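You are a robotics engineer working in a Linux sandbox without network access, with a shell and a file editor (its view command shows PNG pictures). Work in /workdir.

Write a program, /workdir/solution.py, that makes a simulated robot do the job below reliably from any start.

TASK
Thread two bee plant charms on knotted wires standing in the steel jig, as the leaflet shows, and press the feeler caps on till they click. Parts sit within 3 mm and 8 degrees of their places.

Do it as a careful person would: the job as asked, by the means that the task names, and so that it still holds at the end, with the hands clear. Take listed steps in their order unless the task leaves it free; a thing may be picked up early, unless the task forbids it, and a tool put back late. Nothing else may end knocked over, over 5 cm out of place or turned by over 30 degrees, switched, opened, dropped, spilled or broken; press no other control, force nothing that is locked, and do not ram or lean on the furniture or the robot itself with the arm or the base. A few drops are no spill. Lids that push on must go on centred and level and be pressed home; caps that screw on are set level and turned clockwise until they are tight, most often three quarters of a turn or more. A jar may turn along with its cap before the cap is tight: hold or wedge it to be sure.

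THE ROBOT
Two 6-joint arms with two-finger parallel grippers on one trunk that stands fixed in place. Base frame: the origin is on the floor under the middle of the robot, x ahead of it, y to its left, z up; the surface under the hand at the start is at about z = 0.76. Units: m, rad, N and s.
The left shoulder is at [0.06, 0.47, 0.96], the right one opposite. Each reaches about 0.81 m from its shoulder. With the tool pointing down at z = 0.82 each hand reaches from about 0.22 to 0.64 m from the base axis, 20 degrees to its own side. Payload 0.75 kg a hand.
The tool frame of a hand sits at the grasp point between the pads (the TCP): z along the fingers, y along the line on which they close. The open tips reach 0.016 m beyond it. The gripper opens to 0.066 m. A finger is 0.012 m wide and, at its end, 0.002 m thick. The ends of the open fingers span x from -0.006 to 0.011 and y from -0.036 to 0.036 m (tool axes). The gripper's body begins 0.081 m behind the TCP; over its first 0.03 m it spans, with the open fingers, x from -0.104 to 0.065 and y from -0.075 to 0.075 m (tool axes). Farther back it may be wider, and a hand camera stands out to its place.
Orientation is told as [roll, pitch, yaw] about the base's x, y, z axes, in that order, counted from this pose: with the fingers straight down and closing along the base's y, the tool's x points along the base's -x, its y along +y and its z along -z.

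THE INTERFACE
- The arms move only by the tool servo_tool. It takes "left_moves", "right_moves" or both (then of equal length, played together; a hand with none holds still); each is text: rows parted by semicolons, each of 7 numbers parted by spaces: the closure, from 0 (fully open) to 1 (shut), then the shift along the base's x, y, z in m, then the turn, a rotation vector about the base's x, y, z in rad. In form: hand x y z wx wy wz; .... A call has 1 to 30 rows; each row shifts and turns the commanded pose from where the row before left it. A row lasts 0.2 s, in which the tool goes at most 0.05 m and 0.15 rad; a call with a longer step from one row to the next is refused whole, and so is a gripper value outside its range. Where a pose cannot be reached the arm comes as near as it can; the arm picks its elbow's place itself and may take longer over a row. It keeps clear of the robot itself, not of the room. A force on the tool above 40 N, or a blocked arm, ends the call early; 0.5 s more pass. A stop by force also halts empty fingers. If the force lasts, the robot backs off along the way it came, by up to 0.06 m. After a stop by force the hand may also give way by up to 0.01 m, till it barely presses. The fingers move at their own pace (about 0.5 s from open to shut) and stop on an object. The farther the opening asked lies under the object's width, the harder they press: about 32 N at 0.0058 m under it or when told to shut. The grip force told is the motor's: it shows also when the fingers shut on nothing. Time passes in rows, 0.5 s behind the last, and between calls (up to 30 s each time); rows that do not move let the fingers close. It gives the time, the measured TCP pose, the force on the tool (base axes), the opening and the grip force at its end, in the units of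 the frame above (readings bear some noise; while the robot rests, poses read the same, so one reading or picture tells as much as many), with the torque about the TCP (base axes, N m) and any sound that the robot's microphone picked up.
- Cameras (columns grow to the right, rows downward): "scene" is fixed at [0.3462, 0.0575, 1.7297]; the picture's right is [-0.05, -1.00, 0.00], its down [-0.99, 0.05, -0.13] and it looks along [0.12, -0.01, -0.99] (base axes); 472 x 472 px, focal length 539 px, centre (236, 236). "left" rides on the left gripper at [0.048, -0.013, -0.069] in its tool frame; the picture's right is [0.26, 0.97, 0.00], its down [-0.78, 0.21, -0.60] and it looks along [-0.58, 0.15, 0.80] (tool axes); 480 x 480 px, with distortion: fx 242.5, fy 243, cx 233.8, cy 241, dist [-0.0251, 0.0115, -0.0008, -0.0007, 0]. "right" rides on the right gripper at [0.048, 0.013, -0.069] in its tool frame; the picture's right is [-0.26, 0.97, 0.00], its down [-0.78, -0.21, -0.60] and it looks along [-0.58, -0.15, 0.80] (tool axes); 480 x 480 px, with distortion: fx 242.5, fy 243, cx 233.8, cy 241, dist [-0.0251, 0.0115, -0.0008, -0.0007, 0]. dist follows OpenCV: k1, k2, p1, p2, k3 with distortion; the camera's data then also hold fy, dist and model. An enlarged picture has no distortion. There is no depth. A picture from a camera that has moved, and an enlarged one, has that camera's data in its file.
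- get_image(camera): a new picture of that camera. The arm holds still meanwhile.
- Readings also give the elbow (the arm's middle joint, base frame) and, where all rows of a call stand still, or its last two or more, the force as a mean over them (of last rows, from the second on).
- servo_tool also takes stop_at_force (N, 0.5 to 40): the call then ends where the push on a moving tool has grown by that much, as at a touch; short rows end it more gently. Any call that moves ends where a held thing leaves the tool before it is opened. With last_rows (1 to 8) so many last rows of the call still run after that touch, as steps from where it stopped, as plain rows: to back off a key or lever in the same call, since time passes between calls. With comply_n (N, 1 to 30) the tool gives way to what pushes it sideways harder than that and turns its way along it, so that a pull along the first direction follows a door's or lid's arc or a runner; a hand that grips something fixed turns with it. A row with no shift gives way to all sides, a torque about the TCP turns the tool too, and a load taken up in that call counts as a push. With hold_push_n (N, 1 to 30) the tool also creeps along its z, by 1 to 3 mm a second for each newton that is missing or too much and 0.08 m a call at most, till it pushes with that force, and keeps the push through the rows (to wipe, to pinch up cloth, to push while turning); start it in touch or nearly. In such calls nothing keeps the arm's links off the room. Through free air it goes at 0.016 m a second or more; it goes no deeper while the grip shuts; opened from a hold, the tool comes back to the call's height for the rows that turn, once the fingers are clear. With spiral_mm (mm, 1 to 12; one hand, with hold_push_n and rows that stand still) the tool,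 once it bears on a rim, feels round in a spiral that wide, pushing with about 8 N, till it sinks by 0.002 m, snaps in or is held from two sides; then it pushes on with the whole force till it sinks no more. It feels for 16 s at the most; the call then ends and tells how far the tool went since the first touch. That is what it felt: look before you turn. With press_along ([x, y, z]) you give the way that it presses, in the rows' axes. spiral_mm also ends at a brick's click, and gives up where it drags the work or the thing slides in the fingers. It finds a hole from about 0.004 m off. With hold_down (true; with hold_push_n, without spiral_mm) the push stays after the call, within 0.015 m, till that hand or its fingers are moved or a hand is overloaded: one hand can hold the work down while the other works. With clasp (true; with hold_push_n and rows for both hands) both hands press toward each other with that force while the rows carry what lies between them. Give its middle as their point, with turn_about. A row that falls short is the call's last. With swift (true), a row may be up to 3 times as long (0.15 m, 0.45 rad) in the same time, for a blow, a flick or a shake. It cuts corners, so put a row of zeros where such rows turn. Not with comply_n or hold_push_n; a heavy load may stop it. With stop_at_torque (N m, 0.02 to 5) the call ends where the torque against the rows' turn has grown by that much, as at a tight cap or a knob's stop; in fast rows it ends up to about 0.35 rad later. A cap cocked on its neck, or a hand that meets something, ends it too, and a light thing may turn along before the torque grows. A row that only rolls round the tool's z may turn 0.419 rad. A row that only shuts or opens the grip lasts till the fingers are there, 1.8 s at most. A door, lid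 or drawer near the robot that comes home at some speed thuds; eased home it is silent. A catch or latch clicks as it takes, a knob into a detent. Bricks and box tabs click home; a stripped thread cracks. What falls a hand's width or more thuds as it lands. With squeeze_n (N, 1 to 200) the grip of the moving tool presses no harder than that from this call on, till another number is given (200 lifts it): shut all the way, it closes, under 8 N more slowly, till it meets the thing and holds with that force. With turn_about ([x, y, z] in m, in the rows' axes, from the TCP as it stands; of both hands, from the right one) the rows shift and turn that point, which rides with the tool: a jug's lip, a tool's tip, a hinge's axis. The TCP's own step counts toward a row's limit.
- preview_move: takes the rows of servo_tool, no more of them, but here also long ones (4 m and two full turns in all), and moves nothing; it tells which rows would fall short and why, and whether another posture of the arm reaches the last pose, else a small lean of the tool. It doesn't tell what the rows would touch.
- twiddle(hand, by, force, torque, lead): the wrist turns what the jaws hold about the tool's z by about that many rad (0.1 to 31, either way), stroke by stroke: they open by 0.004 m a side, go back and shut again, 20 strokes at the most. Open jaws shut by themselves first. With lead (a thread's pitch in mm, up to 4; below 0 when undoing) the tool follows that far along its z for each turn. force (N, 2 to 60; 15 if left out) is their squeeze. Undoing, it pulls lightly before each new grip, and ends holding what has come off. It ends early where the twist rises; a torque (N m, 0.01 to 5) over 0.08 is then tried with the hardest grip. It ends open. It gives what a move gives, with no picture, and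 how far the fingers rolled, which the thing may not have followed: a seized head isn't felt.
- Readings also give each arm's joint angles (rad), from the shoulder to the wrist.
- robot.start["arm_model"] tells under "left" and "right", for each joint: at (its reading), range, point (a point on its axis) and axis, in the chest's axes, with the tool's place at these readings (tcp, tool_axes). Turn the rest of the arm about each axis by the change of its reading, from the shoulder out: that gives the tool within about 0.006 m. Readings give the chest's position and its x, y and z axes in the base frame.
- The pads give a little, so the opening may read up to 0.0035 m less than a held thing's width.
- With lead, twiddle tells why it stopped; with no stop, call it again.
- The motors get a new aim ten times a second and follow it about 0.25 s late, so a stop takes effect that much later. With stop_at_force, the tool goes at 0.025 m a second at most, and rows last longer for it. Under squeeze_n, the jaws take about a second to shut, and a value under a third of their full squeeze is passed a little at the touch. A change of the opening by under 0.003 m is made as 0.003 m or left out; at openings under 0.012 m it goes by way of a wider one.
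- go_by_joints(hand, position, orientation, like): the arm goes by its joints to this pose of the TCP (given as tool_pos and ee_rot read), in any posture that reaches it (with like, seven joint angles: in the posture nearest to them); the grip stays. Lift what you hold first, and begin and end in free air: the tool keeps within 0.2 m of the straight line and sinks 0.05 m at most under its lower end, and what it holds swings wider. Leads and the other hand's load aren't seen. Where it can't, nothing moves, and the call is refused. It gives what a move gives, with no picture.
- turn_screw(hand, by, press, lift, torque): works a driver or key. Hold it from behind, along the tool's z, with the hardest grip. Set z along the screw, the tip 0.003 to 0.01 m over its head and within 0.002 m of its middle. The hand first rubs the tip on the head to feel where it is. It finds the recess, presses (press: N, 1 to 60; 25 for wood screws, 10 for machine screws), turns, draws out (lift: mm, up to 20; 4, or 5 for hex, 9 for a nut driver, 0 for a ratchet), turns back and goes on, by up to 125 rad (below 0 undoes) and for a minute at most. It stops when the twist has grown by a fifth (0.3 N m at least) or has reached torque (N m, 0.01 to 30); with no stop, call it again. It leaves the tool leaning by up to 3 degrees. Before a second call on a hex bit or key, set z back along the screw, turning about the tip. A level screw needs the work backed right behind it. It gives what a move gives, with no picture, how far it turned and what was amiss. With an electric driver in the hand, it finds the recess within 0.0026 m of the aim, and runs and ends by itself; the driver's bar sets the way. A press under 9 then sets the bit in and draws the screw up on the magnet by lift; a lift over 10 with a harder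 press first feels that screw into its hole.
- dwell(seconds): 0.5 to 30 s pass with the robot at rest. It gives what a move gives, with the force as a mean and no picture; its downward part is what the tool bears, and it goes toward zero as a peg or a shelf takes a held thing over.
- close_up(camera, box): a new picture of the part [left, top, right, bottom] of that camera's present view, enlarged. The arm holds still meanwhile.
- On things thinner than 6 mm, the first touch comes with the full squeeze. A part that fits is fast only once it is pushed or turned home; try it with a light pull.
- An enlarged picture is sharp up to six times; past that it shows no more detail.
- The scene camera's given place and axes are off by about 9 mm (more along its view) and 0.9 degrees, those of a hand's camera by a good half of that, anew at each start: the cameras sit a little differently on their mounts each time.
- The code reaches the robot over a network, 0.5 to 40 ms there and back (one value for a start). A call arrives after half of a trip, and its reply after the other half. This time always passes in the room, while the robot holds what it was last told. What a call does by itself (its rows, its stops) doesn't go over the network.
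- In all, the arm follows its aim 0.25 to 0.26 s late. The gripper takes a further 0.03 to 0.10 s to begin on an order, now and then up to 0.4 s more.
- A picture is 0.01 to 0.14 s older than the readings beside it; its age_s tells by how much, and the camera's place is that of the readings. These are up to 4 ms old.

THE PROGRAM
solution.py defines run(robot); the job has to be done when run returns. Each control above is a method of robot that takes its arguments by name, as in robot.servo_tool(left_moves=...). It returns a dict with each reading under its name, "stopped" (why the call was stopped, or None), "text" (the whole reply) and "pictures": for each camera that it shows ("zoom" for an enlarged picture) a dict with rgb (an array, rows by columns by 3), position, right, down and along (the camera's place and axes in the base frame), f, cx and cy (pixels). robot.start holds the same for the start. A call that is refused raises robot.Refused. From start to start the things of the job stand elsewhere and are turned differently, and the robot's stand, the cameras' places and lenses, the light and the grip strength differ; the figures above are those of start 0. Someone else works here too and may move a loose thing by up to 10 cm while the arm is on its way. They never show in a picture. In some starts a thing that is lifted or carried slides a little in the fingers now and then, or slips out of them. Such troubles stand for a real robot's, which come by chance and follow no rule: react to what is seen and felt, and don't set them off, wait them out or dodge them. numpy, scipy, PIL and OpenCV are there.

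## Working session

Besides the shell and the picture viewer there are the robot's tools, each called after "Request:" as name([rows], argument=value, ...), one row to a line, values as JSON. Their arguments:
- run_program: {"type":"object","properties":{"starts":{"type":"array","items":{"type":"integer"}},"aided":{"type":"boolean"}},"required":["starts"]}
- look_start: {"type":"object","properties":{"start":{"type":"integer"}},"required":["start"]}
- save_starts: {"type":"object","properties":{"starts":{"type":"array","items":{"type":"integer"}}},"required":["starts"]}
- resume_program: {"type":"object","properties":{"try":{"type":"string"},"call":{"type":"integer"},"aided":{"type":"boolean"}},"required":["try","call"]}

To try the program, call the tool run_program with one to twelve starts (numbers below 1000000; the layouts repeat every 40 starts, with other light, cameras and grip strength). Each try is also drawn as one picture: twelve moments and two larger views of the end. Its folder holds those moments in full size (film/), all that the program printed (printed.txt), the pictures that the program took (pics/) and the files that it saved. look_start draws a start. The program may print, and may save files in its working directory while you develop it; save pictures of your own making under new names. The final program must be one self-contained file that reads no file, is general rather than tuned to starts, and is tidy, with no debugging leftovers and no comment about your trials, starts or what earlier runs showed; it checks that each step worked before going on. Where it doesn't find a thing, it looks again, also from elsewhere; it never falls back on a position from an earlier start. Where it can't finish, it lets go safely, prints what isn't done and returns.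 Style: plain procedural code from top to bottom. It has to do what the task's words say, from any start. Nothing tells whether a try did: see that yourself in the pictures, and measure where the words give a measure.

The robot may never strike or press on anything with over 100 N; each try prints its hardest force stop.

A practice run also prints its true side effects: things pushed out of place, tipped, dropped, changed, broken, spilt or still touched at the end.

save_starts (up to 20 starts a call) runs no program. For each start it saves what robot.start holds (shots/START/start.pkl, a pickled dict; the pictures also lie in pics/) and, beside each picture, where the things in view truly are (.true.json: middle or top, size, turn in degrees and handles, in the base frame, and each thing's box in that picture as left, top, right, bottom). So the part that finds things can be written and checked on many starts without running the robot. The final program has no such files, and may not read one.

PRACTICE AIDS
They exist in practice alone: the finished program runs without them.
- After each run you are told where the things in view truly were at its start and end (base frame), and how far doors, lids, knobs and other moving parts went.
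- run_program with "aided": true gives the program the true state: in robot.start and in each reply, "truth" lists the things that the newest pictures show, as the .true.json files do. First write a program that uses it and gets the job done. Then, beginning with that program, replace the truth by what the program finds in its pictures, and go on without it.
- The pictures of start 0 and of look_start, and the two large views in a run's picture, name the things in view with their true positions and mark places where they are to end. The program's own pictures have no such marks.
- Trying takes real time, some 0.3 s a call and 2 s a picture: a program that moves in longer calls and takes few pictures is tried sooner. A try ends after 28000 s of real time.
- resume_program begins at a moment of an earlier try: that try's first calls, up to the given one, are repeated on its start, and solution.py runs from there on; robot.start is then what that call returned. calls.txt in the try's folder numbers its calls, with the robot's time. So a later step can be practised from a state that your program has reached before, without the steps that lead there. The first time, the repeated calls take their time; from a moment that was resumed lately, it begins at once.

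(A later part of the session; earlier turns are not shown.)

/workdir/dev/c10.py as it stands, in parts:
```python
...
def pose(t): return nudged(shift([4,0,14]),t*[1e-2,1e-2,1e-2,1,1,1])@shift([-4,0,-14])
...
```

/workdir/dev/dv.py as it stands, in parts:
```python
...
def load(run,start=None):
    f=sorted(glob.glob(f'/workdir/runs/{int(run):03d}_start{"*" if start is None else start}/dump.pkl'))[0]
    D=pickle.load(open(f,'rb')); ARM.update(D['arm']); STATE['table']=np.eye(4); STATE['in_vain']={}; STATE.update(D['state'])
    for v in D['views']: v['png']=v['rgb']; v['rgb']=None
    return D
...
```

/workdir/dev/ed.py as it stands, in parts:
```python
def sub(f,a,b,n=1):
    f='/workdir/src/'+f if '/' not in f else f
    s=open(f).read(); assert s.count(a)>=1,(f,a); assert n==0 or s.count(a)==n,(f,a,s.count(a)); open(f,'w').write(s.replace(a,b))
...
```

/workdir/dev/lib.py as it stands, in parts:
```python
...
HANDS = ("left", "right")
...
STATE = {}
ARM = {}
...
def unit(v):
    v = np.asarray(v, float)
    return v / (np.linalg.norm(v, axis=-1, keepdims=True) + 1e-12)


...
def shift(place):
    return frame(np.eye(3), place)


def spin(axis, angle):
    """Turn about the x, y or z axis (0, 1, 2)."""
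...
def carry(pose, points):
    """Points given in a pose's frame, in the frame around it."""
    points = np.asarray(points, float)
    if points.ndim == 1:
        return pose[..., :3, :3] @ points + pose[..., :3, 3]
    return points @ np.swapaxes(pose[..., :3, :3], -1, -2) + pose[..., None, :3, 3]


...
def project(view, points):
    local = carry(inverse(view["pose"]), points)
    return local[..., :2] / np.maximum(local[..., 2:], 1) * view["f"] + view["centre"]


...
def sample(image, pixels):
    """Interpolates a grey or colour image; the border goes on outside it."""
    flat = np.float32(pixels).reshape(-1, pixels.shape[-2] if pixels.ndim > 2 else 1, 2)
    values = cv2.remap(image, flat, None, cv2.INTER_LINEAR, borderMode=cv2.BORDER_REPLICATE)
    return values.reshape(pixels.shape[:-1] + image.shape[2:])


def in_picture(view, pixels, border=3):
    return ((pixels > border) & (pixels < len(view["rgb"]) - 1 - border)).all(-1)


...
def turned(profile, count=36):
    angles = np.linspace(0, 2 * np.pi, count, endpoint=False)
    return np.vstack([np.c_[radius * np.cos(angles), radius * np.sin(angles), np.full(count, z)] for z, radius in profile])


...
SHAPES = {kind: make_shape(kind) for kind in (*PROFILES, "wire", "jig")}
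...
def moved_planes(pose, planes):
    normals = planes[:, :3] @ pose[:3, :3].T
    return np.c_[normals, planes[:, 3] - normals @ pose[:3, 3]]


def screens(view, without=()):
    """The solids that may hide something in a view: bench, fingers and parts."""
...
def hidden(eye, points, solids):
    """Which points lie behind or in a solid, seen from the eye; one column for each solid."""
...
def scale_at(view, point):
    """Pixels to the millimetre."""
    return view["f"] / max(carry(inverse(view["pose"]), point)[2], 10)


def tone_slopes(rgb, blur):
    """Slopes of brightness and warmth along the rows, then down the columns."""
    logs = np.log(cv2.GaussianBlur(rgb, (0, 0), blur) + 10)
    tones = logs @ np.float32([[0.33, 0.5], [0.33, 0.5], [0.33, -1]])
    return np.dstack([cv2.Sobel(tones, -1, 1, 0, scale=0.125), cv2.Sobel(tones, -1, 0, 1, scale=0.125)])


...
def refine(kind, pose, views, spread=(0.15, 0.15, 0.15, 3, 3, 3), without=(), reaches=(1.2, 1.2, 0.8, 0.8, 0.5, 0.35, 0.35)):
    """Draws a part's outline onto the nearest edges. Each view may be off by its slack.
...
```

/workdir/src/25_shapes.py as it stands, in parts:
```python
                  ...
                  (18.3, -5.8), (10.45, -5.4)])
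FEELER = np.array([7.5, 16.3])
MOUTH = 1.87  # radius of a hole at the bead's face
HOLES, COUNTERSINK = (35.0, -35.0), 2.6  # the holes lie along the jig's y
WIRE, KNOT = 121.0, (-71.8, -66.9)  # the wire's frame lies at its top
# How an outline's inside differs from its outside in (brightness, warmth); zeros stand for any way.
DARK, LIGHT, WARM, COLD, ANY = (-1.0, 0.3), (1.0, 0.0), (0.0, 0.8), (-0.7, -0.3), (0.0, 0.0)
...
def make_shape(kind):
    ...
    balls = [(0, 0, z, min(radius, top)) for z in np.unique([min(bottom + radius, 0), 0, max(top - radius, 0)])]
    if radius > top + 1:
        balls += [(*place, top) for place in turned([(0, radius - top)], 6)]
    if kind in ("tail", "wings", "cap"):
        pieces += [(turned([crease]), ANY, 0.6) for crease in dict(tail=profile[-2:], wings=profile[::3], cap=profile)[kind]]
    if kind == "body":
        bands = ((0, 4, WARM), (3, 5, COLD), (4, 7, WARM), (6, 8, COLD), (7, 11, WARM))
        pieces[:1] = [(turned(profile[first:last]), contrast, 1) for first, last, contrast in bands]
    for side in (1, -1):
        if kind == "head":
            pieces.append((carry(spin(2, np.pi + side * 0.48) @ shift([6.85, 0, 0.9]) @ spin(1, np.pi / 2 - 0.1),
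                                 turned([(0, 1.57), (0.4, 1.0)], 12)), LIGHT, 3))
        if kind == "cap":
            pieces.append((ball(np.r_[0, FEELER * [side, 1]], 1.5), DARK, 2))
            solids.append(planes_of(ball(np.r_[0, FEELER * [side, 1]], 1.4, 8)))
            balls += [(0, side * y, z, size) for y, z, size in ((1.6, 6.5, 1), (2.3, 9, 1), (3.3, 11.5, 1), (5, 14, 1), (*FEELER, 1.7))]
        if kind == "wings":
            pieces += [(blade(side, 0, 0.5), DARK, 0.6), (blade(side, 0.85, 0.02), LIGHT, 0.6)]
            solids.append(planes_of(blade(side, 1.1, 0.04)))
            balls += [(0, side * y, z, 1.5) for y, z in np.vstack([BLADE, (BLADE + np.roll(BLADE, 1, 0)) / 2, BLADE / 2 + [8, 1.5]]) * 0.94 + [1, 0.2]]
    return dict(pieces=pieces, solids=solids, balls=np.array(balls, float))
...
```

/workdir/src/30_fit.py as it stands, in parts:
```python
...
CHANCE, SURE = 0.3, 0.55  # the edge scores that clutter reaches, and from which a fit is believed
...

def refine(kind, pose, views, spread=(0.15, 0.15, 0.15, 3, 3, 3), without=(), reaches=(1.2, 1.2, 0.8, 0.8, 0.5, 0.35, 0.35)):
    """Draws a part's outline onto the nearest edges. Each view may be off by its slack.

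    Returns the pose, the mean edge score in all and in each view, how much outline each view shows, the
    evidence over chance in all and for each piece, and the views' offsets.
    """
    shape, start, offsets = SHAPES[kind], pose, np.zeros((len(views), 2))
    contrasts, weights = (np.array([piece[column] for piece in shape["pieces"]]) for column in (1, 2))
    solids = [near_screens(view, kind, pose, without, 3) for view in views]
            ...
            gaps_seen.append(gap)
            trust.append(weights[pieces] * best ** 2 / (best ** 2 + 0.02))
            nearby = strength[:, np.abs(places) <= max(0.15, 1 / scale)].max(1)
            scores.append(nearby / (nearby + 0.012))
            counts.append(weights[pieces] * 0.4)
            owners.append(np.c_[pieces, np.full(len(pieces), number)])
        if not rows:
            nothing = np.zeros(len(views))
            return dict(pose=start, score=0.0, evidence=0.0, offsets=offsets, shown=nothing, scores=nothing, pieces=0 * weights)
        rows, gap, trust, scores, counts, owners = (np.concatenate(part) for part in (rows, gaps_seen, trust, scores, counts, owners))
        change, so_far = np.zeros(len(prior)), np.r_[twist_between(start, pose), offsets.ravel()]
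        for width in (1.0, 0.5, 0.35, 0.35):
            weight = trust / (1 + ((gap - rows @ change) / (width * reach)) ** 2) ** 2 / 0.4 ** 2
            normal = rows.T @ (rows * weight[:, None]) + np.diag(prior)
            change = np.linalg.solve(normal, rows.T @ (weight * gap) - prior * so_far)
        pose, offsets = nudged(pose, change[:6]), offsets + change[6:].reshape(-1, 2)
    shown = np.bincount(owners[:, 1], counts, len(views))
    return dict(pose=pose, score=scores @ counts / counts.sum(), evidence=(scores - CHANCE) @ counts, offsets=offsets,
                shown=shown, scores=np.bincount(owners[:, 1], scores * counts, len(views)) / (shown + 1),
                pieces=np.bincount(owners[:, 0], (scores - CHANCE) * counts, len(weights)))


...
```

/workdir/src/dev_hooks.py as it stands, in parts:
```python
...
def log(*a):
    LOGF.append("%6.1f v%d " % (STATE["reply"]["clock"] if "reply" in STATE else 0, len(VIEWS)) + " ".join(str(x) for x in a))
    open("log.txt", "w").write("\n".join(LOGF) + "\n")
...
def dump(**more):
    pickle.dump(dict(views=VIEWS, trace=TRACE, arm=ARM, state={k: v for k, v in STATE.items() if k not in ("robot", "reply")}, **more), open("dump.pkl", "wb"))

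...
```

```bash
cd /workdir/dev; cat > he2.py <<'E'
from dv import *
import sys, lib
G=pickle.load(open('heads.pkl','rb'))
D=load(30,27)
def views(g):
    out=[]
    for v in g['views']:
        v=dict(v); v['rgb']=np.float32(cv2.imdecode(v['png'],1)); v['slopes']=tone_slopes(v['rgb'],1.1); out.append(v)
    for h in HANDS: ARM[h].update(out[0]['cal'][h])
    STATE['things']=[]
    return out
base=list(SHAPES['head']['pieces'])
def setup(c,w):
    SHAPES['head']['pieces']=base[:3]+[(p,(c,0.0),w) for p,_,_ in base[3:]]
if __name__=='__main__':
    part=int(sys.argv[1]); R={}
    for i,g in list(enumerate(G))[part::2]:
        vs=views(g); r={}
        for name,(c,w) in dict(old=(1,3),a=(0.25,3),b=(0.25,5),c=(0.15,6)).items():
            setup(c,w)
            r[name]=[refine('head',g['T']@spin(2,a),vs) for a in (0,0.96,-0.96)]
        R[i]=r
    pickle.dump(R,open(f'he2_{part}.pkl','wb'))
E
(python he2.py 0 & python he2.py 1; wait); cat > he3.py <<'E'
from he2 import *
R={**pickle.load(open('he2_0.pkl','rb')),**pickle.load(open('he2_1.pkl','rb'))}
for i in sorted(R):
    r=R[i]; g=G[i]
    ev={k:np.array([f['evidence'] for f in r[k]]) for k in r}
    if any(e.argmax()!=0 or np.sort(e)[-1]-np.sort(e)[-2]<8 for e in ev.values()):
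        print(i,g['run'],g['st'],g['ns'],int(g['T'][2,3]),*[f"{k} {e.round().astype(int)}" for k,e in ev.items()], r['b'][ev['b'].argmax()]['pieces'].round().astype(int))
E
python he3.py
```

```text
0 29 0 (16, 17) 6 old [80 72 79] a [70 65 65] b [76 69 69] c [71 64 61] [41  0 18  8  8]
3 29 0 (73, 74) 7 old [104 102  87] a [91 82 76] b [107  93  83] c [102  81  77] [47  0 21 15 24]
6 29 0 (291, 292, 293) 195 old [68 68 78] a [67 68 66] b [66 67 61] c [66 66 52] [45 13 13  0 -4]
8 29 1 (18, 19) 6 old [103  75  99] a [91 70 82] b [105  69  90] c [99 64 79] [51  0 20  4 29]
11 29 1 (101, 102) 6 old [102  81 101] a [91 72 85] b [100  70  91] c [93 62 80] [53  0 24 -2 24]
13 29 1 (104, 105) 17 old [81 75 73] a [74 65 65] b [80 66 66] c [76 58 61] [46  0 18 18 -2]
23 29 11 (261, 262, 263) 200 old [115 116  86] a [110 103  84] b [127 114  84] c [129 108  82] [49 26 10 43  0]
27 29 12 (62, 63) 6 old [94 88 83] a [83 77 73] b [94 82 77] c [89 74 70] [47  0 23 14 10]
29 29 12 (65, 66) 16 old [84 82 76] a [74 72 61] b [85 80 66] c [81 76 57] [42  0 18 16  9]
32 29 12 (248, 249, 250) 202 old [96 78 93] a [94 79 84] b [101  76  86] c [101  75  78] [49 24  9  0 18]
35 29 16 (35, 36) 3 old [0 2 3] a [0 2 3] b [0 2 3] c [0 2 3] [2 1 0 0 0]
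36 29 16 (47, 48) 7 old [85 84 61] a [72 80 49] b [74 87 38] c [67 84 25] [46 10 10  4 18]
38 29 16 (47, 48, 49, 50) 7 old [166 155 156] a [153 149 134] b [161 154 130] c [154 152 111] [99 22 20  5 15]
40 29 16 (87, 88) 16 old [94 78 86] a [85 69 78] b [94 69 82] c [90 60 77] [50  0 20 13 11]
41 29 16 (87, 88, 89) 16 old [143 115 136] a [127 101 118] b [146 102 130] c [138  90 120] [69  0 29 18 29]
42 29 16 (90, 91) 7 old [71 75 61] a [58 66 48] b [59 69 41] c [49 63 28] [50 10  0  5  4]
44 29 2 (22, 23) 5 old [94 87 87] a [80 78 69] b [86 82 68] c [76 76 55] [54  0 18 15 -2]
45 29 2 (22, 23, 24) 6 old [126 125 112] a [109 114  91] b [108 118  79] c [ 93 109  58] [81  0 29 -4 13]
46 29 2 (22, 23, 24, 25) 6 old [184 170 177] a [164 154 152] b [175 157 154] c [161 145 134] [106   0  42   6  20]
47 29 2 (51, 52) 6 old [86 61 85] a [71 53 79] b [68 38 79] c [56 25 74] [56 11 10  2  0]
48 29 2 (51, 52, 53) 6 old [130  99 116] a [113  86 112] b [118  73 115] c [106  55 113] [78 12 18  3  7]
49 29 2 (51, 52, 53, 54) 6 old [167 148 151] a [153 129 148] b [164 125 151] c [159 107 149] [100  18  22  21   3]
51 29 2 (68, 69) 6 old [88 73 81] a [72 62 72] b [79 61 77] c [71 51 71] [52 10  0 15  2]
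52 29 2 (68, 69, 70) 5 old [108 114 111] a [ 95  94 101] b [101  99 105] c [91 85 99] [77 16  0 11  1]
55 29 2 (73, 74) 6 old [84 71 88] a [68 58 80] b [62 45 82] c [48 31 76] [55 10 11  5  0]
58 29 2 (73, 74, 75, 76, 77) 6 old [200 201 176] a [184 192 152] b [189 202 135] c [179 198 113] [126  22  32   7  15]
61 29 2 (246, 247, 248) 202 old [53 45 44] a [46 37 36] b [49 36 33] c [44 27 24] [42  0  0  2  5]
62 29 2 (249, 250) 6 old [73 60 70] a [59 52 56] b [70 52 60] c [63 45 50] [47  0  4  2 17]
64 29 2 (255, 256, 257) 203 old [ 99  91 101] a [96 87 95] b [100  74  98] c [100  78  95] [58 24  8 11 -1]
69 29 4 (54, 55, 56) 194 old [109  97 105] a [104  92  97] b [112  94 101] c [110  90  95] [61 33  0 -1 19]
71 29 4 (195, 196, 197) 209 old [84 83 60] a [79 69 59] b [93 77 57] c [93 67 55] [38 13  9 34 -1]
72 29 4 (209, 210, 211) 198 old [96 96 87] a [92 90 79] b [96 92 72] c [94 89 63] [54  0 32  0 10]
75 29 4 (218, 219, 220) 202 old [93 84 91] a [90 76 86] b [92 76 85] c [91 66 81] [57 30  0 -3  9]
76 29 4 (221, 222) 7 old [84 77 62] a [70 72 49] b [74 77 38] c [65 75 24] [46 10  9  0 11]
77 29 4 (221, 222, 223) 7 old [126 122  86] a [104 113  69] b [108 123  48] c [ 93 119  28] [71 19  9  0 24]
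78 29 4 (221, 222, 223, 224) 7 old [164 160 153] a [148 149 132] b [160 158 131] c [151 152 112] [90  9 29  9 23]
79 29 4 (227, 228, 229) 196 old [84 84 90] a [81 77 81] b [84 77 81] c [83 73 71] [43 23  9  0  9]
84 29 6 (16, 17) 5 old [83 73 83] a [68 60 70] b [69 53 74] c [59 41 67] [50 16  0  0  7]
85 29 6 (16, 17, 18) 5 old [117 114 116] a [100  93 105] b [ 99  87 107] c [85 69 99] [76 25  0  4  1]
86 29 6 (16, 17, 18, 19) 5 old [159 153 152] a [141 132 137] b [145 131 140] c [132 115 129] [98 37  0  6  5]
87 29 6 (16, 17, 18, 19, 20) 5 old [198 180 198] a [183 164 171] b [190 160 171] c [179 145 151] [123   0  47  12   9]
88 29 6 (16, 17, 18, 19, 20, 21) 5 old [236 217 230] a [217 202 199] b [225 199 193] c [211 183 168] [149   0  57  11   7]
93 29 6 (82, 83) 15 old [114 107  92] a [102  91  83] b [121 101  88] c [118  93  83] [50  0 26 21 23]
94 29 6 (253, 254, 255) 197 old [85 90 90] a [85 79 86] b [87 80 89] c [87 73 87] [48 25 10  3  4]
95 29 6 (267, 268, 269) 194 old [79 77 78] a [79 77 77] b [79 75 78] c [79 76 77] [47 13 20  0  0]
96 29 6 (270, 271) 6 old [100  94  83] a [92 84 78] b [105  89  80] c [102  83  75] [53  0 22 25  4]
99 29 7 (18, 19) 6 old [94 89 88] a [78 79 70] b [84 83 70] c [73 76 56] [51 22  0  9  3]
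102 29 7 (62, 63) 6 old [96 95 70] a [83 79 63] b [94 89 62] c [88 80 55] [46  0 20 15 13]
106 29 7 (109, 110) 6 old [99 92 88] a [88 84 72] b [100  92  74] c [95 89 63] [52  0 19 15 15]
110 29 7 (277, 278, 279) 194 old [106  91 102] a [102  84  90] b [115  86 102] c [117  81  97] [50 24  9  0 32]
113 29 8 (47, 48) 6 old [92 77 82] a [81 65 74] b [90 63 79] c [84 53 74] [47  0 20  9 13]
115 29 8 (50, 51) 5 old [87 74 90] a [79 66 80] b [84 61 85] c [79 53 78] [55  0 19  9  2]
116 29 8 (50, 51, 52) 5 old [142 114 142] a [130 102 125] b [143  97 138] c [137  86 129] [77  0 30  9 26]
117 29 8 (50, 51, 52, 53) 5 old [182 149 177] a [166 137 154] b [182 133 164] c [172 121 148] [103   0  40   9  29]
118 29 8 (218, 219, 220) 208 old [83 82 83] a [83 74 83] b [83 68 82] c [82 60 81] [48 24 11  0 -1]
120 29 8 (225, 226, 227) 207 old [95 95 86] a [93 86 86] b [96 84 84] c [95 77 82] [56 25  7  9  0]
121 29 8 (228, 229) 7 old [85 68 75] a [74 54 71] b [81 53 75] c [74 40 74] [51  0 13  6 11]
122 29 8 (228, 229, 230) 7 old [111 106  87] a [ 98 100  69] b [104 108  59] c [ 95 105  42] [72 11  7  0 17]
123 29 8 (228, 229, 230, 231) 7 old [177 149 161] a [161 131 156] b [170 119 160] c [159  99 157] [104  23  22  10  12]
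126 29 8 (238, 239) 7 old [89 68 76] a [72 56 66] b [83 53 74] c [73 41 69] [45  4  9 14 11]
128 29 8 (243, 244, 245) 206 old [87 91 90] a [83 82 82] b [85 83 86] c [83 78 82] [46 32  0  2  7]
129 29 8 (246, 247) 7 old [72 74 58] a [53 59 40] b [53 63 32] c [39 54 17] [50  0  5  5  4]
130 29 8 (246, 247, 248) 7 old [101  91  95] a [75 71 78] b [76 64 77] c [58 47 62] [72  5  0  2 -3]
131 29 8 (246, 247, 248, 249) 7 old [163 147 156] a [147 129 145] b [154 122 155] c [143 103 148] [98 31  9 10  7]
133 29 8 (253, 254, 255) 205 old [89 96 80] a [86 86 78] b [89 88 77] c [88 82 73] [49 34  0  6  1]
134 29 8 (266, 267, 268) 203 old [108  80 107] a [101  79  89] b [113  78  97] c [113  77  87] [51 18 12  0 33]
135 29 9 (32, 33) 16 old [88 89 73] a [69 71 61] b [68 72 55] c [54 60 45] [52 19  0 -3  4]
136 29 9 (32, 33, 34) 16 old [123 116 107] a [114 107  97] b [120 107  91] c [116 101  81] [77  0 29  7  8]
139 29 9 (60, 61, 62) 202 old [95 89 90] a [94 85 88] b [93 79 85] c [92 72 82] [58 11 25  0  0]
143 29 9 (113, 114) 5 old [88 82 85] a [77 71 74] b [83 73 77] c [78 66 69] [50  0 19  9  5]
145 29 9 (410, 411, 412) 195 old [78 78 78] a [78 78 73] b [78 79 70] c [77 79 73] [44 21 13  0  1]
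148 29 9 (418, 419, 420) 197 old [79 94 76] a [78 89 72] b [78 95 66] c [77 93 60] [51 16 14 11  3]
151 29 9 (426, 427, 428) 199 old [82 84 81] a [82 82 78] b [82 83 76] c [81 81 74] [45 22 13 -2  4]
154 29 9 (434, 435, 436) 196 old [84 91 70] a [83 83 65] b [85 91 59] c [85 88 53] [44 19 13  3 11]
155 29 9 (453, 454, 455) 200 old [106 115  77] a [101 101  76] b [117 116  76] c [119 110  75] [41 25  9 42  0]
159 30 20 (187, 188, 189) 202 old [87 90 84] a [87 81 84] b [88 78 84] c [88 70 84] [53 21 11  4 -1]
160 30 20 (206, 207, 208) 206 old [97 90 87] a [96 82 88] b [100  77  87] c [100  68  87] [56 23 10 11 -1]
162 30 21 (26, 27) 17 old [96 95 76] a [89 82 71] b [102  93  72] c [100  87  67] [47  0 21 22 12]
164 30 21 (184, 185, 186) 203 old [120 116  94] a [115 103  90] b [133 113  92] c [133 106  90] [54 23 11 45  0]
166 30 22 (24, 25) 15 old [79 64 64] a [68 60 53] b [74 61 52] c [67 57 41] [46  7  0 11 10]
173 30 22 (113, 114) 15 old [84 67 66] a [65 54 60] b [78 56 63] c [69 46 57] [52  2  0 11 12]
174 30 22 (113, 114, 115) 15 old [105 100  75] a [82 79 65] b [86 81 56] c [70 66 44] [75  3  0 12 -3]
179 30 22 (273, 274, 275) 199 old [83 74 81] a [82 68 81] b [82 58 80] c [81 49 79] [51 20 12  4 -5]
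180 30 22 (293, 294, 295) 200 old [114 107  90] a [107  94  88] b [123 100  87] c [122  91  87] [54 21 11 37 -1]
181 30 23 (16, 17) 6 old [90 80 83] a [81 70 76] b [88 68 79] c [81 58 74] [52  0 21  7  9]
185 30 23 (56, 57) 6 old [86 79 76] a [71 62 67] b [76 61 68] c [66 48 62] [51 13  0  8  4]
186 30 23 (56, 57, 58) 6 old [98 68 96] a [79 56 78] b [82 44 80] c [65 28 67] [73  0  6 -4  7]
190 30 23 (228, 229, 230) 199 old [87 85 80] a [87 85 74] b [88 85 65] c [88 85 57] [53 22 10  0  2]
193 30 24 (36, 37) 16 old [82 73 75] a [74 64 70] b [80 63 73] c [76 55 70] [47  0 18  6  8]
194 30 24 (36, 37, 38) 16 old [121  95 118] a [107  81 109] b [116  70 117] c [107  55 112] [72  0 24 25 -3]
197 30 24 (76, 77) 16 old [82 78 77] a [77 67 72] b [81 66 74] c [77 56 70] [50  0 20 10  1]
200 30 24 (260, 261, 262) 194 old [ 94 101  93] a [90 96 87] b [ 94 102  90] c [ 93 100  84] [50 19 15 11  7]
201 30 24 (263, 264) 5 old [95 87 82] a [80 77 68] b [85 80 69] c [75 73 57] [53 24  0 -2 10]
202 30 24 (263, 264, 265) 6 old [131 124 112] a [107 111  93] b [105 114  81] c [ 88 103  63] [79 33  0  3 -1]
205 30 24 (270, 271, 272) 198 old [93 86 75] a [92 86 72] b [96 85 62] c [96 85 54] [58 18 11 -2 11]
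208 30 25 (70, 71) 6 old [79 66 79] a [69 60 63] b [79 64 68] c [73 60 57] [36  0 18  9 15]
214 30 25 (249, 250, 251) 197 old [130  92 129] a [121  91 115] b [141  89 128] c [139  88 120] [60 25  9  0 48]
216 30 26 (32, 33) 16 old [92 76 84] a [80 66 74] b [90 66 78] c [84 57 71] [46  0 21 16  7]
218 30 26 (191, 192, 193) 206 old [100  95  81] a [96 82 81] b [106  85  81] c [105  74  81] [51 16 12 29 -1]
219 30 26 (204, 205, 206) 201 old [91 94 89] a [91 90 89] b [91 88 89] c [90 84 89] [57 23 12 -1  0]
223 30 26 (213, 214, 215) 202 old [91 88 88] a [91 78 88] b [92 70 88] c [92 60 88] [51 26 10  4  0]
225 30 27 (32, 33) 16 old [90 75 84] a [83 71 75] b [90 70 76] c [87 67 69] [53  0 20  3 14]
229 30 27 (62, 63) 16 old [67 52 80] a [52 40 63] b [49 30 74] c [35 18 63] [44  8  1 16  5]
230 30 27 (64, 65) 16 old [73 59 62] a [59 56 46] b [61 58 39] c [51 57 24] [35  0 20  3  3]
231 30 27 (64, 65, 66) 16 old [102  80  80] a [77 73 71] b [70 65 47] c [52 56 29] [52  0 32 -5 -8]
232 30 27 (64, 65, 66, 67) 16 old [147 124 119] a [114 113  91] b [114 105  75] c [89 94 51] [ 71   0  41  12 -10]
234 30 27 (73, 74) 6 old [90 58 87] a [81 57 73] b [103  61  89] c [102  62  83] [33  7  9 11 42]
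237 30 27 (248, 249, 250) 206 old [ 95  64 111] a [88 62 95] b [107  56 111] c [107  54 105] [43 21  9 35  3]
238 30 27 (289, 290, 291) 206 old [121  81 127] a [113  80 111] b [132  77 127] c [132  76 120] [51 23 10  0 48]
239 30 28 (16, 17) 6 old [105 100  82] a [92 83 75] b [107  91  78] c [101  81  73] [52  0 16 27 11]
241 30 28 (194, 195, 196) 200 old [121 117  77] a [111  99  77] b [133 114  77] c [133 104  77] [49 17 11 56  0]
243 30 28 (210, 211) 7 old [96 86 87] a [85 73 78] b [94 73 82] c [87 64 77] [48  0 23  8 14]
245 30 28 (215, 216, 217) 196 old [113  86 111] a [108  84 100] b [125  85 112] c [126  83 107] [48 24 10  0 43]
248 30 29 (224, 225, 226) 205 old [110  83 109] a [104  82  95] b [123  83 107] c [123  81  98] [45 25 11  0 41]
251 30 30 (26, 27) 6 old [82 70 83] a [73 66 71] b [77 63 74] c [71 59 67] [44 24  0  2  7]
252 30 30 (26, 27, 28) 6 old [112 100 112] a [102  94  97] b [105  90  98] c [98 84 87] [63 34  0  2  6]
254 30 30 (222, 223) 6 old [96 96 74] a [80 81 64] b [82 86 57] c [70 77 47] [53 23  0  2  9]
255 30 30 (222, 223, 224) 6 old [120 112 111] a [101 100  89] b [104 102  85] c [90 92 66] [77 18  0  7  1]
256 30 30 (222, 223, 224, 225) 5 old [161 161 143] a [138 145 118] b [138 150 106] c [118 138  82] [97  0 42  4  7]
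258 30 30 (227, 228) 6 old [84 77 72] a [70 64 58] b [79 68 57] c [71 61 47] [52  3  0  7 17]
261 30 30 (233, 234, 235) 215 old [118 126 102] a [114 109  98] b [127 121 104] c [128 113 102] [61 27  8 32 -1]
266 30 31 (20, 21) 7 old [83 72 80] a [73 57 73] b [78 52 79] c [69 40 75] [50  5 10 14  0]
267 30 31 (20, 21, 22) 7 old [102  89 104] a [82 72 85] b [90 73 96] c [75 58 85] [66  0  4 29 -4]
268 30 31 (20, 21, 22, 23) 7 old [129 100 128] a [103  78 119] b [ 99  56 123] c [ 76  31 116] [74 14 15 15  5]
270 30 31 (31, 32) 6 old [100  92  80] a [82 81 63] b [88 86 58] c [77 78 44] [54  0 18 18 -2]
271 30 31 (31, 32, 33) 6 old [149 120 144] a [126 104 117] b [143 107 129] c [129  96 112] [75  0 26 13 28]
272 30 31 (46, 47) 6 old [57 54 37] a [47 50 27] b [50 55 17] c [40 52  5] [35  5  2  0 14]
274 30 31 (50, 51) 6 old [105 100  78] a [87 87 64] b [96 96 57] c [84 88 43] [55  0 19 29 -6]
275 30 31 (50, 51, 52) 6 old [152 113 146] a [129 102 121] b [148 102 134] c [135  92 117] [74  0 27  7 40]
277 30 31 (233, 234) 6 old [96 87 75] a [78 78 58] b [84 83 52] c [73 76 37] [54  0 16 18 -3]
278 30 31 (233, 234, 235) 6 old [146 139 107] a [118 119  85] b [130 133  75] c [113 121  57] [76  0 25  0 32]
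279 30 31 (239, 240, 241) 202 old [120 125  82] a [103 115  75] b [116 137  69] c [105 135  60] [49 21 13  0 54]
282 30 31 (279, 280, 281) 194 old [113 106  99] a [107 101  92] b [116 104  87] c [113 100  80] [60 36  0  8 13]
286 30 31 (288, 289, 290) 208 old [ 98  82 106] a [93 75 95] b [104  77 109] c [104  73 103] [46 19 16 29  0]
```

```bash
cd /workdir/dev; cat > he4.py <<'E'
from he2 import *
R={**pickle.load(open('he2_0.pkl','rb')),**pickle.load(open('he2_1.pkl','rb'))}
EYES=[spin(2, np.pi + side * 0.48) @ shift([6.85, 0, 0.9]) @ spin(1, np.pi / 2 - 0.1) for side in (1,-1)]
def steps(pose,view,offset):
    out=[]
    solids=screens(view)+[moved_planes(pose,p) for p in SHAPES['head']['solids']]
    for eye in EYES:
        e=pose@eye
        facing=unit(view['pose'][:3,3]-e[:3,3])@e[:3,2]
        pts=carry(e,turned([(0.4,0.7),(-0.3,2.5)],12))
        px=project(view,pts)+offset*scale_at(view,e[:3,3])
        ok=(in_picture(view,px)&~hidden(view['pose'][:3,3],pts,solids).any(1)).reshape(2,-1)
        t=np.log(sample(view['rgb'],px).mean(-1)+10).reshape(2,-1)
        both=ok.all(0)
        if facing>0.1 and both.sum()>=4:
            out.append((facing,both.sum(),np.median((t[0]-t[1])[both]),np.percentile((t[0]-t[1])[both],25),np.exp(np.median(t[0][both]))))
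    return out
if __name__=='__main__':
    S={}
    for i,g in enumerate(G):
        vs=views(g)
        S[i]=[[s for v,o in zip(vs,f['offsets']) for s in steps(f['pose'],v,o)] for f in R[i]['b']]
    pickle.dump(S,open('he4.pkl','wb'))
    A=np.array([s for i in S for h in S[i] for s in h])
    import matplotlib; matplotlib.use('Agg'); import matplotlib.pyplot as plt
    f,ax=plt.subplots(1,3,figsize=(18,6)); ax[0].plot(A[:,0],A[:,2],'.',ms=3); ax[1].plot(A[:,0],A[:,3],'.',ms=3); ax[2].plot(A[:,4],A[:,3],'.',ms=3); plt.savefig('m.png')
E
python he4.py 2>&1 | tail -3
```

```text
    import matplotlib; matplotlib.use('Agg'); import matplotlib.pyplot as plt
    ^^^^^^^^^^^^^^^^^
ModuleNotFoundError: No module named 'matplotlib'
```

```bash
cd /workdir/dev; cat > he5.py <<'E'
import pickle, numpy as np, cv2
S=pickle.load(open('he4.pkl','rb'))
A=np.array([s for i in S for h in S[i] for s in h])
im=np.full((600,1800,3),255,'uint8')
for k,(x,y) in enumerate(((A[:,0],A[:,2]),(A[:,0],A[:,3]),(A[:,4]/260,A[:,3]))):
    for l in (0,0.25,0.5,1,2): cv2.line(im,(k*600,int(500-l*200)),(k*600+590,int(500-l*200)),(200,200,200))
    for a,b in zip(x,y): cv2.circle(im,(int(k*600+a*590),int(500-b*200)),2,(0,0,200),-1)
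cv2.imwrite('m.png',im)
E
python he5.py
```

```text
(no output)
```

View /workdir/dev/m.png

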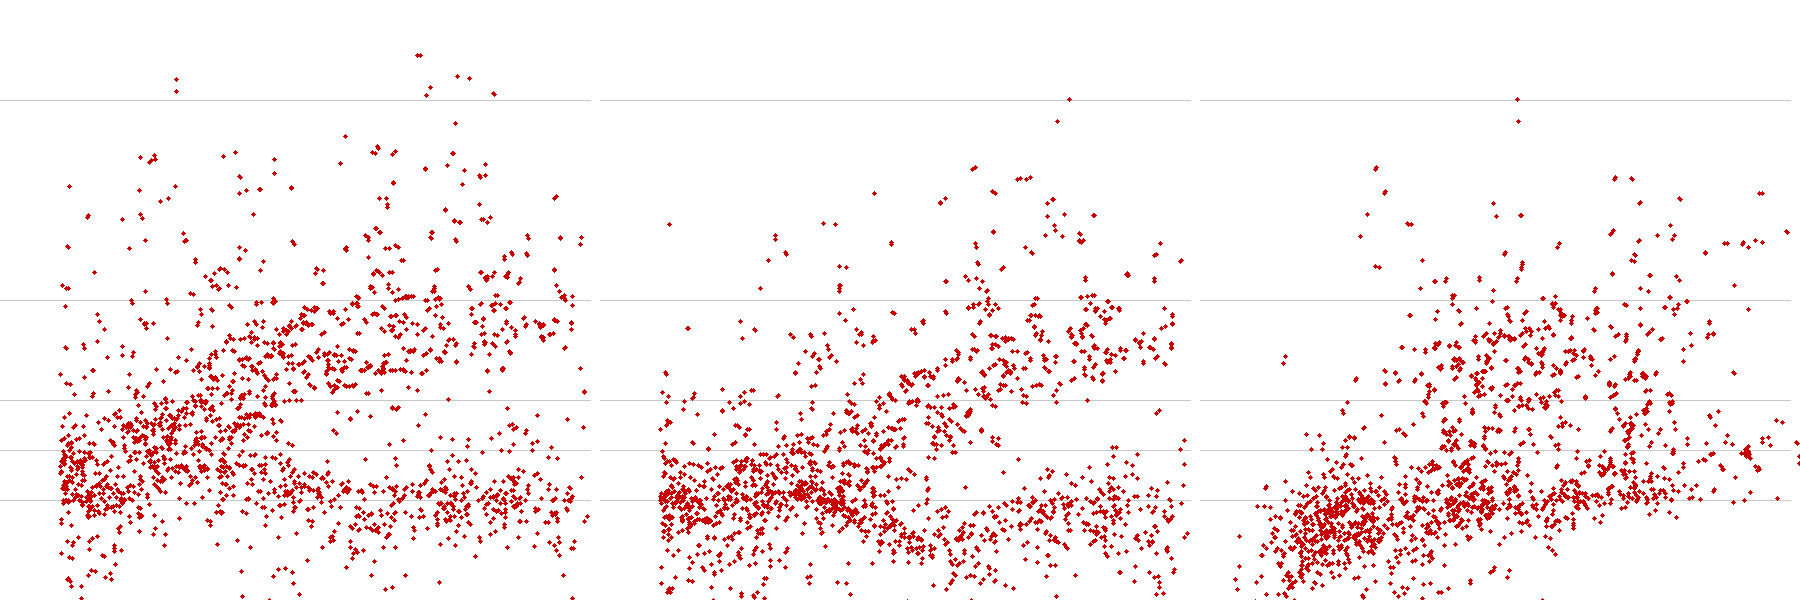

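```bash
cd /workdir/dev; cp -r ../src src_030; python - <<'E'
from ed import *
sub('25_shapes.py','''FEELER = np.array([7.5, 16.3])
''','''FEELER = np.array([7.5, 16.3])
EYE_GAP = 0.96  # the turn about the wire from one of a head's eyes to the other
EYES = spin(2, np.pi + np.array([0.5, -0.5]) * EYE_GAP) @ shift([6.85, 0, 0.9]) @ spin(1, np.pi / 2 - 0.1)
''')
sub('25_shapes.py','''    for side in (1, -1):
        if kind == "head":
            pieces.append((carry(spin(2, np.pi + side * 0.48) @ shift([6.85, 0, 0.9]) @ spin(1, np.pi / 2 - 0.1),
                                 turned([(0, 1.57), (0.4, 1.0)], 12)), LIGHT, 3))
        if kind == "cap":''','''    if kind == "head":
        pieces += [(carry(eye, turned([(0, 1.57), (0.4, 1.0)], 12)), np.multiply(LIGHT, 0.5), 3) for eye in EYES]
    for side in (1, -1):
        if kind == "cap":''')
sub('25_shapes.py','np.multiply(LIGHT, 0.5)','LIGHT')
sub('30_fit.py','''def refine(kind,''','''def eye_evidence(pose, view, offset, solids):
    """What speaks for or against a head's pose: whether its eyes, where they face the camera, are lighter than the bead."""
    total, solids = 0, solids + [moved_planes(pose, planes) for planes in SHAPES["head"]["solids"]]
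    for eye in pose @ EYES:
        facing, marks = unit(view["pose"][:3, 3] - eye[:3, 3]) @ eye[:3, 2], carry(eye, turned([(0.4, 0.7), (-0.3, 2.5)], 12))
        pixels = project(view, marks) + offset * scale_at(view, eye[:3, 3])
        shown = (in_picture(view, pixels) & ~hidden(view["pose"][:3, 3], marks, solids).any(1)).reshape(2, -1).all(0)
        inside, around = np.log(sample(view["rgb"], pixels).mean(-1) + 10).reshape(2, -1)
        if facing > 0.3 and shown.sum() > 3:
            lighter = np.clip((np.median((inside - around)[shown]) - 0.55 * facing) / 0.2, -1.5, 1)
            total += 14 * shown.mean() * min(facing / 0.3 - 1, 1) * lighter
    return total


def refine(kind,''')
sub('30_fit.py','''    shown = np.bincount(owners[:, 1], counts, len(views))
    return dict(pose=pose, score=scores @ counts / counts.sum(), evidence=(scores - CHANCE) @ counts, offsets=offsets,
''','''    shown = np.bincount(owners[:, 1], counts, len(views))
    eyes = sum(eye_evidence(pose, *seen) for seen in zip(views, offsets, solids) if kind == "head")
    return dict(pose=pose, score=scores @ counts / counts.sum(), evidence=(scores - CHANCE) @ counts + eyes, offsets=offsets, eyes=eyes,
''')
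sub('30_fit.py','''return dict(pose=start, score=0.0, evidence=0.0, offsets=offsets, shown=nothing, scores=nothing, pieces=0 * weights)''','''return dict(pose=start, score=0.0, evidence=0.0, offsets=offsets, eyes=0, shown=nothing, scores=nothing, pieces=0 * weights)''')
E
cd ..; ./build.sh; cd dev; cat > he6.py <<'E'
from he2 import *
part=int(sys.argv[1]); R={}
for i,g in list(enumerate(G))[part::2]:
    vs=views(g); r={}
    for name,(c,w) in dict(old=(1,3),a=(0.4,3)).items():
        setup(c,w)
        r[name]=[refine('head',g['T']@spin(2,a),vs) for a in (0,0.96,-0.96)]
    R[i]=r
pickle.dump(R,open(f'he6_{part}.pkl','wb'))
E
(python he6.py 0 & python he6.py 1; wait); cat > he7.py <<'E'
from he2 import *
R={**pickle.load(open('he6_0.pkl','rb')),**pickle.load(open('he6_1.pkl','rb'))}
for i in sorted(R):
    r=R[i]; g=G[i]
    ev={k:np.array([f['evidence'] for f in r[k]]) for k in r}
    if any(e.argmax()!=0 or np.sort(e)[-1]-np.sort(e)[-2]<10 for e in ev.values()):
        print(i,g['run'],g['st'],g['ns'],int(g['T'][2,3]),*[f"{k} {e.round().astype(int)}" for k,e in ev.items()], [round(f['eyes']) for f in r['a']], r['a'][ev['a'].argmax()]['pieces'].round().astype(int))
E
python he7.py
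```

```text
0 29 0 (16, 17) 6 old [80 72 80] a [73 68 71] [0, 0, 0] [41  0 19  7  7]
6 29 0 (291, 292, 293) 195 old [68 68 62] a [67 68 51] [0, 0, -18] [45 13 13  0 -3]
27 29 12 (62, 63) 6 old [94 88 83] a [87 81 77] [0, 0, 0] [46  0 23 11  8]
29 29 12 (65, 66) 16 old [92 89 71] a [86 83 62] [8, 8, -5] [42  0 18 11  7]
35 29 16 (35, 36) 3 old [0 2 3] a [0 2 3] [0, 0, 0] [2 1 0 0 0]
36 29 16 (47, 48) 7 old [64 88 -2] a [ 57  85 -10] [-21, 3, -63] [47 10 10  2 12]
40 29 16 (87, 88) 16 old [94 57 86] a [89 52 81] [0, -21, 0] [50  0 20 10  8]
42 29 16 (90, 91) 7 old [67 75 37] a [58 69 29] [-5, 0, -24] [50 10  0  5  4]
44 29 2 (22, 23) 5 old [ 92 101  68] a [83 96 56] [-2, 14, -20] [54  0 19 -2 11]
45 29 2 (22, 23, 24) 6 old [103 139  48] a [ 92 133  35] [-24, 14, -64] [81  0 29 -2 11]
47 29 2 (51, 52) 6 old [ 51 -13  85] a [ 41 -17  81] [-36, -73, 0] [56 11 10  4  0]
48 29 2 (51, 52, 53) 6 old [109  18 116] a [ 99  10 114] [-21, -82, 0] [79 11 19  6  0]
51 29 2 (68, 69) 6 old [88 52 81] a [79 45 75] [0, -21, 0] [53 11  0 12  3]
52 29 2 (68, 69, 70) 5 old [105  91 111] a [ 96  80 105] [-4, -23, 0] [77 16  0 10  2]
55 29 2 (73, 74) 6 old [42 -2 88] a [ 32 -11  83] [-42, -74, 0] [55 10 11  6  0]
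58 29 2 (73, 74, 75, 76, 77) 6 old [200 201 131] a [190 196 116] [-2, 0, -41] [126  22  32   6  10]
64 29 2 (255, 256, 257) 203 old [ 99  70 101] a [97 68 97] [0, -21, 0] [58 24  8  7  0]
69 29 4 (54, 55, 56) 194 old [123  97 113] a [120  95 108] [14, 0, 8] [61 33  0  0 13]
72 29 4 (209, 210, 211) 198 old [96 96 45] a [94 92 39] [0, 0, -42] [54  0 32  1  7]
75 29 4 (218, 219, 220) 202 old [93 84 70] a [91 77 66] [0, -2, -21] [56 30  0 -1  6]
76 29 4 (221, 222) 7 old [80 77 33] a [71 74 24] [-5, 0, -29] [46 10  9  0  8]
77 29 4 (221, 222, 223) 7 old [ 98 122  14] a [ 84 116   3] [-28, 0, -72] [71 19  9  0 18]
79 29 4 (227, 228, 229) 196 old [84 84 69] a [83 80 63] [0, 0, -21] [44 23  9  1  6]
84 29 6 (16, 17) 5 old [81 52 81] a [71 43 73] [-2, -21, -2] [50 16  0  2  6]
85 29 6 (16, 17, 18) 5 old [ 96  71 116] a [ 85  58 109] [-22, -43, 0] [76 26  0  6  2]
86 29 6 (16, 17, 18, 19) 5 old [159 132 152] a [148 118 144] [0, -21, 1] [97 37  0  8  5]
94 29 6 (253, 254, 255) 197 old [85 71 90] a [85 63 88] [0, -19, 0] [47 25 10  2  4]
95 29 6 (267, 268, 269) 194 old [79 77 78] a [79 77 78] [0, 0, 0] [47 13 20  0  0]
99 29 7 (18, 19) 6 old [94 89 72] a [84 83 59] [0, 0, -18] [51 22  0  8  4]
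115 29 8 (50, 51) 5 old [87 79 91] a [83 75 85] [0, 6, 1] [55  0 19  8  3]
118 29 8 (218, 219, 220) 208 old [83 55 83] a [83 49 83] [0, -27, 0] [48 24 11  0  0]
120 29 8 (225, 226, 227) 207 old [95 61 86] a [94 54 86] [0, -35, 0] [56 25  7  6  0]
122 29 8 (228, 229, 230) 7 old [100 106  33] a [ 91 103  18] [-12, 0, -56] [72 11  7  0 13]
125 29 8 (235, 236, 237) 203 old [93 61 84] a [89 58 81] [0, -21, 0] [53 29  0  0  7]
128 29 8 (243, 244, 245) 206 old [87 70 90] a [84 64 86] [0, -21, 0] [47 34  0  0  6]
129 29 8 (246, 247) 7 old [51 74 16] a [38 65  3] [-21, 0, -42] [50  0  5  5  5]
130 29 8 (246, 247, 248) 7 old [84 60 98] a [69 45 89] [-17, -32, 5] [74  5  0  5  0]
133 29 8 (253, 254, 255) 205 old [89 75 80] a [88 69 79] [0, -21, 0] [49 34  0  4  1]
135 29 9 (32, 33) 16 old [67 89 52] a [55 78 44] [-21, 0, -21] [52 19  0  1  7]
136 29 9 (32, 33, 34) 16 old [123 116  86] a [117 110  80] [0, 0, -21] [77  0 29  5  7]
139 29 9 (60, 61, 62) 202 old [95 56 90] a [94 52 89] [0, -34, 0] [58 11 25  0  0]
143 29 9 (113, 114) 5 old [88 82 85] a [81 75 79] [0, 0, 0] [50  0 19  7  5]
145 29 9 (410, 411, 412) 195 old [78 78 63] a [78 79 64] [0, 0, -14] [44 21 13  0  1]
148 29 9 (418, 419, 420) 197 old [79 94 49] a [78 91 38] [0, 0, -33] [50 17 14  8  2]
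151 29 9 (426, 427, 428) 199 old [82 84 81] a [82 83 79] [0, 0, 0] [45 22 13 -1  3]
154 29 9 (434, 435, 436) 196 old [90 98 62] a [89 93 33] [6, 7, -34] [44 20 13  1  8]
155 29 9 (453, 454, 455) 200 old [120 115  77] a [117 108  76] [14, 2, 0] [41 25  9 27  0]
159 30 20 (187, 188, 189) 202 old [87 74 84] a [87 69 84] [0, -15, 0] [53 21 11  3  0]
162 30 21 (26, 27) 17 old [113 108  79] a [109 101  76] [17, 12, 3] [47  0 21 15  9]
167 30 22 (24, 25, 26) 15 old [90 46 81] a [78 39 68] [-21, -42, -21] [73 13  0  3 11]
173 30 22 (113, 114) 15 old [84 51 66] a [71 44 63] [0, -17, 0] [53  0  0 10  8]
174 30 22 (113, 114, 115) 15 old [84 79 42] a [69 66 34] [-21, -21, -35] [75  2  0 12  1]
179 30 22 (273, 274, 275) 199 old [83 41 81] a [83 36 81] [0, -33, 0] [51 20 12  3 -3]
181 30 23 (16, 17) 6 old [93 63 83] a [88 56 79] [3, -18, 0] [52  0 21  6  7]
185 30 23 (56, 57) 6 old [86 58 76] a [76 47 71] [0, -21, 0] [51 12  0  8  4]
186 30 23 (56, 57, 58) 6 old [44 -7 81] a [ 32 -14  68] [-54, -75, -16] [73  0  5  8 -2]
190 30 23 (228, 229, 230) 199 old [87 85 48] a [87 85 45] [0, 0, -31] [53 22 10  0  2]
193 30 24 (36, 37) 16 old [82 52 75] a [77 47 72] [0, -21, 0] [47  0 18  6  6]
194 30 24 (36, 37, 38) 16 old [113  42 132] a [104  33 126] [-8, -53, 13] [72  0 24 17  0]
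197 30 24 (76, 77) 16 old [87 63 77] a [84 56 74] [5, -15, 0] [50  0 20  8  1]
200 30 24 (260, 261, 262) 194 old [94 97 93] a [92 94 89] [0, -4, 0] [51 19 15  9  4]
201 30 24 (263, 264) 5 old [90 82 68] a [81 75 58] [-5, -5, -14] [53 24  0  0 10]
202 30 24 (263, 264, 265) 6 old [105 120  61] a [ 90 113  48] [-25, -4, -51] [79 33  0  4  1]
205 30 24 (270, 271, 272) 198 old [93 86 35] a [93 86 32] [0, 0, -41] [58 18 11 -1  7]
219 30 26 (204, 205, 206) 201 old [91 82 89] a [91 79 89] [0, -13, 0] [57 23 12  0  0]
220 30 26 (207, 208) 6 old [85 69 45] a [74 64 39] [0, 0, -21] [53  5  0  4 12]
223 30 26 (213, 214, 215) 202 old [91 46 88] a [91 40 88] [0, -42, 0] [51 26 10  3  0]
229 30 27 (62, 63) 16 old [ 38 -14  80] a [ 27 -19  71] [-29, -65, 0] [44  8  3 14  4]
230 30 27 (64, 65) 16 old [72 59 31] a [62 58 21] [-3, 0, -30] [35  0 20  3  8]
231 30 27 (64, 65, 66) 16 old [70 43 80] a [57 38 46] [-27, -37, -15] [53  0 32 -1  0]
232 30 27 (64, 65, 66, 67) 16 old [95 88 44] a [74 77 24] [-50, -37, -76] [74  0 41 -7  7]
234 30 27 (73, 74) 6 old [118  58 115] a [113  57 107] [28, 0, 28] [33  7  9  7 28]
237 30 27 (248, 249, 250) 206 old [108  64 108] a [105  63  98] [13, 0, -3] [41 22  6  0 23]
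238 30 27 (289, 290, 291) 206 old [145  81 149] a [140  80 140] [23, 0, 23] [51 25 10 32  0]
243 30 28 (210, 211) 7 old [96 79 86] a [89 69 80] [0, -8, -2] [48  0 23  7 10]
251 30 30 (26, 27) 6 old [83 56 82] a [78 53 74] [1, -14, -1] [44 24  0  2  6]
252 30 30 (26, 27, 28) 6 old [113  86 111] a [107  82 101] [1, -14, -2] [63 34  0  2  6]
254 30 30 (222, 223) 6 old [75 96 32] a [65 87 25] [-21, 0, -42] [53 22  0  3  9]
255 30 30 (222, 223, 224) 6 old [ 99 112  48] a [ 87 104  33] [-21, 0, -63] [78 19  0  0  8]
256 30 30 (222, 223, 224, 225) 5 old [134 178  69] a [118 168  54] [-28, 17, -74] [97  0 42  5  7]
258 30 30 (227, 228) 6 old [84 77 51] a [74 67 42] [0, 0, -21] [52  3  0  6 13]
261 30 30 (233, 234, 235) 215 old [130 125 102] a [128 115 100] [12, -1, 0] [61 27  8 20  0]
262 30 30 (246, 247, 248) 205 old [93 39 83] a [92 34 82] [-1, -46, 0] [51 19 12  8  3]
266 30 31 (20, 21) 7 old [66 37 80] a [59 22 76] [-18, -42, 0] [50  5 10 11  0]
267 30 31 (20, 21, 22) 7 old [ 85  61 118] a [ 72  51 106] [-18, -28, 14] [66  0  4 22  0]
268 30 31 (20, 21, 22, 23) 7 old [ 73 -11 128] a [ 56 -30 124] [-57, -114, 0] [76 14 16 15  4]
270 30 31 (31, 32) 6 old [ 93 106  54] a [81 99 43] [-7, 14, -26] [54  0 17  0 13]
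272 30 31 (46, 47) 6 old [ 36  54 -13] a [ 30  51 -20] [-21, 0, -51] [35  6  2  0  9]
274 30 31 (50, 51) 6 old [ 98 114  45] a [ 87 106  35] [-7, 14, -33] [55  0 18 -3 21]
277 30 31 (233, 234) 6 old [ 89 101  43] a [78 96 31] [-7, 14, -33] [54  0 16 -1 13]
278 30 31 (233, 234, 235) 6 old [150 168  74] a [133 156  60] [5, 29, -32] [76  0 25  2 24]
279 30 31 (239, 240, 241) 202 old [118 148  75] a [108 143  71] [-2, 23, -7] [49 21 13  0 37]
282 30 31 (279, 280, 281) 194 old [116 106  82] a [113 103  77] [3, 0, -18] [60 36  0  5  9]
286 30 31 (288, 289, 290) 208 old [109  82 118] a [107  78 111] [12, 0, 12] [45 18 16 19  2]
```

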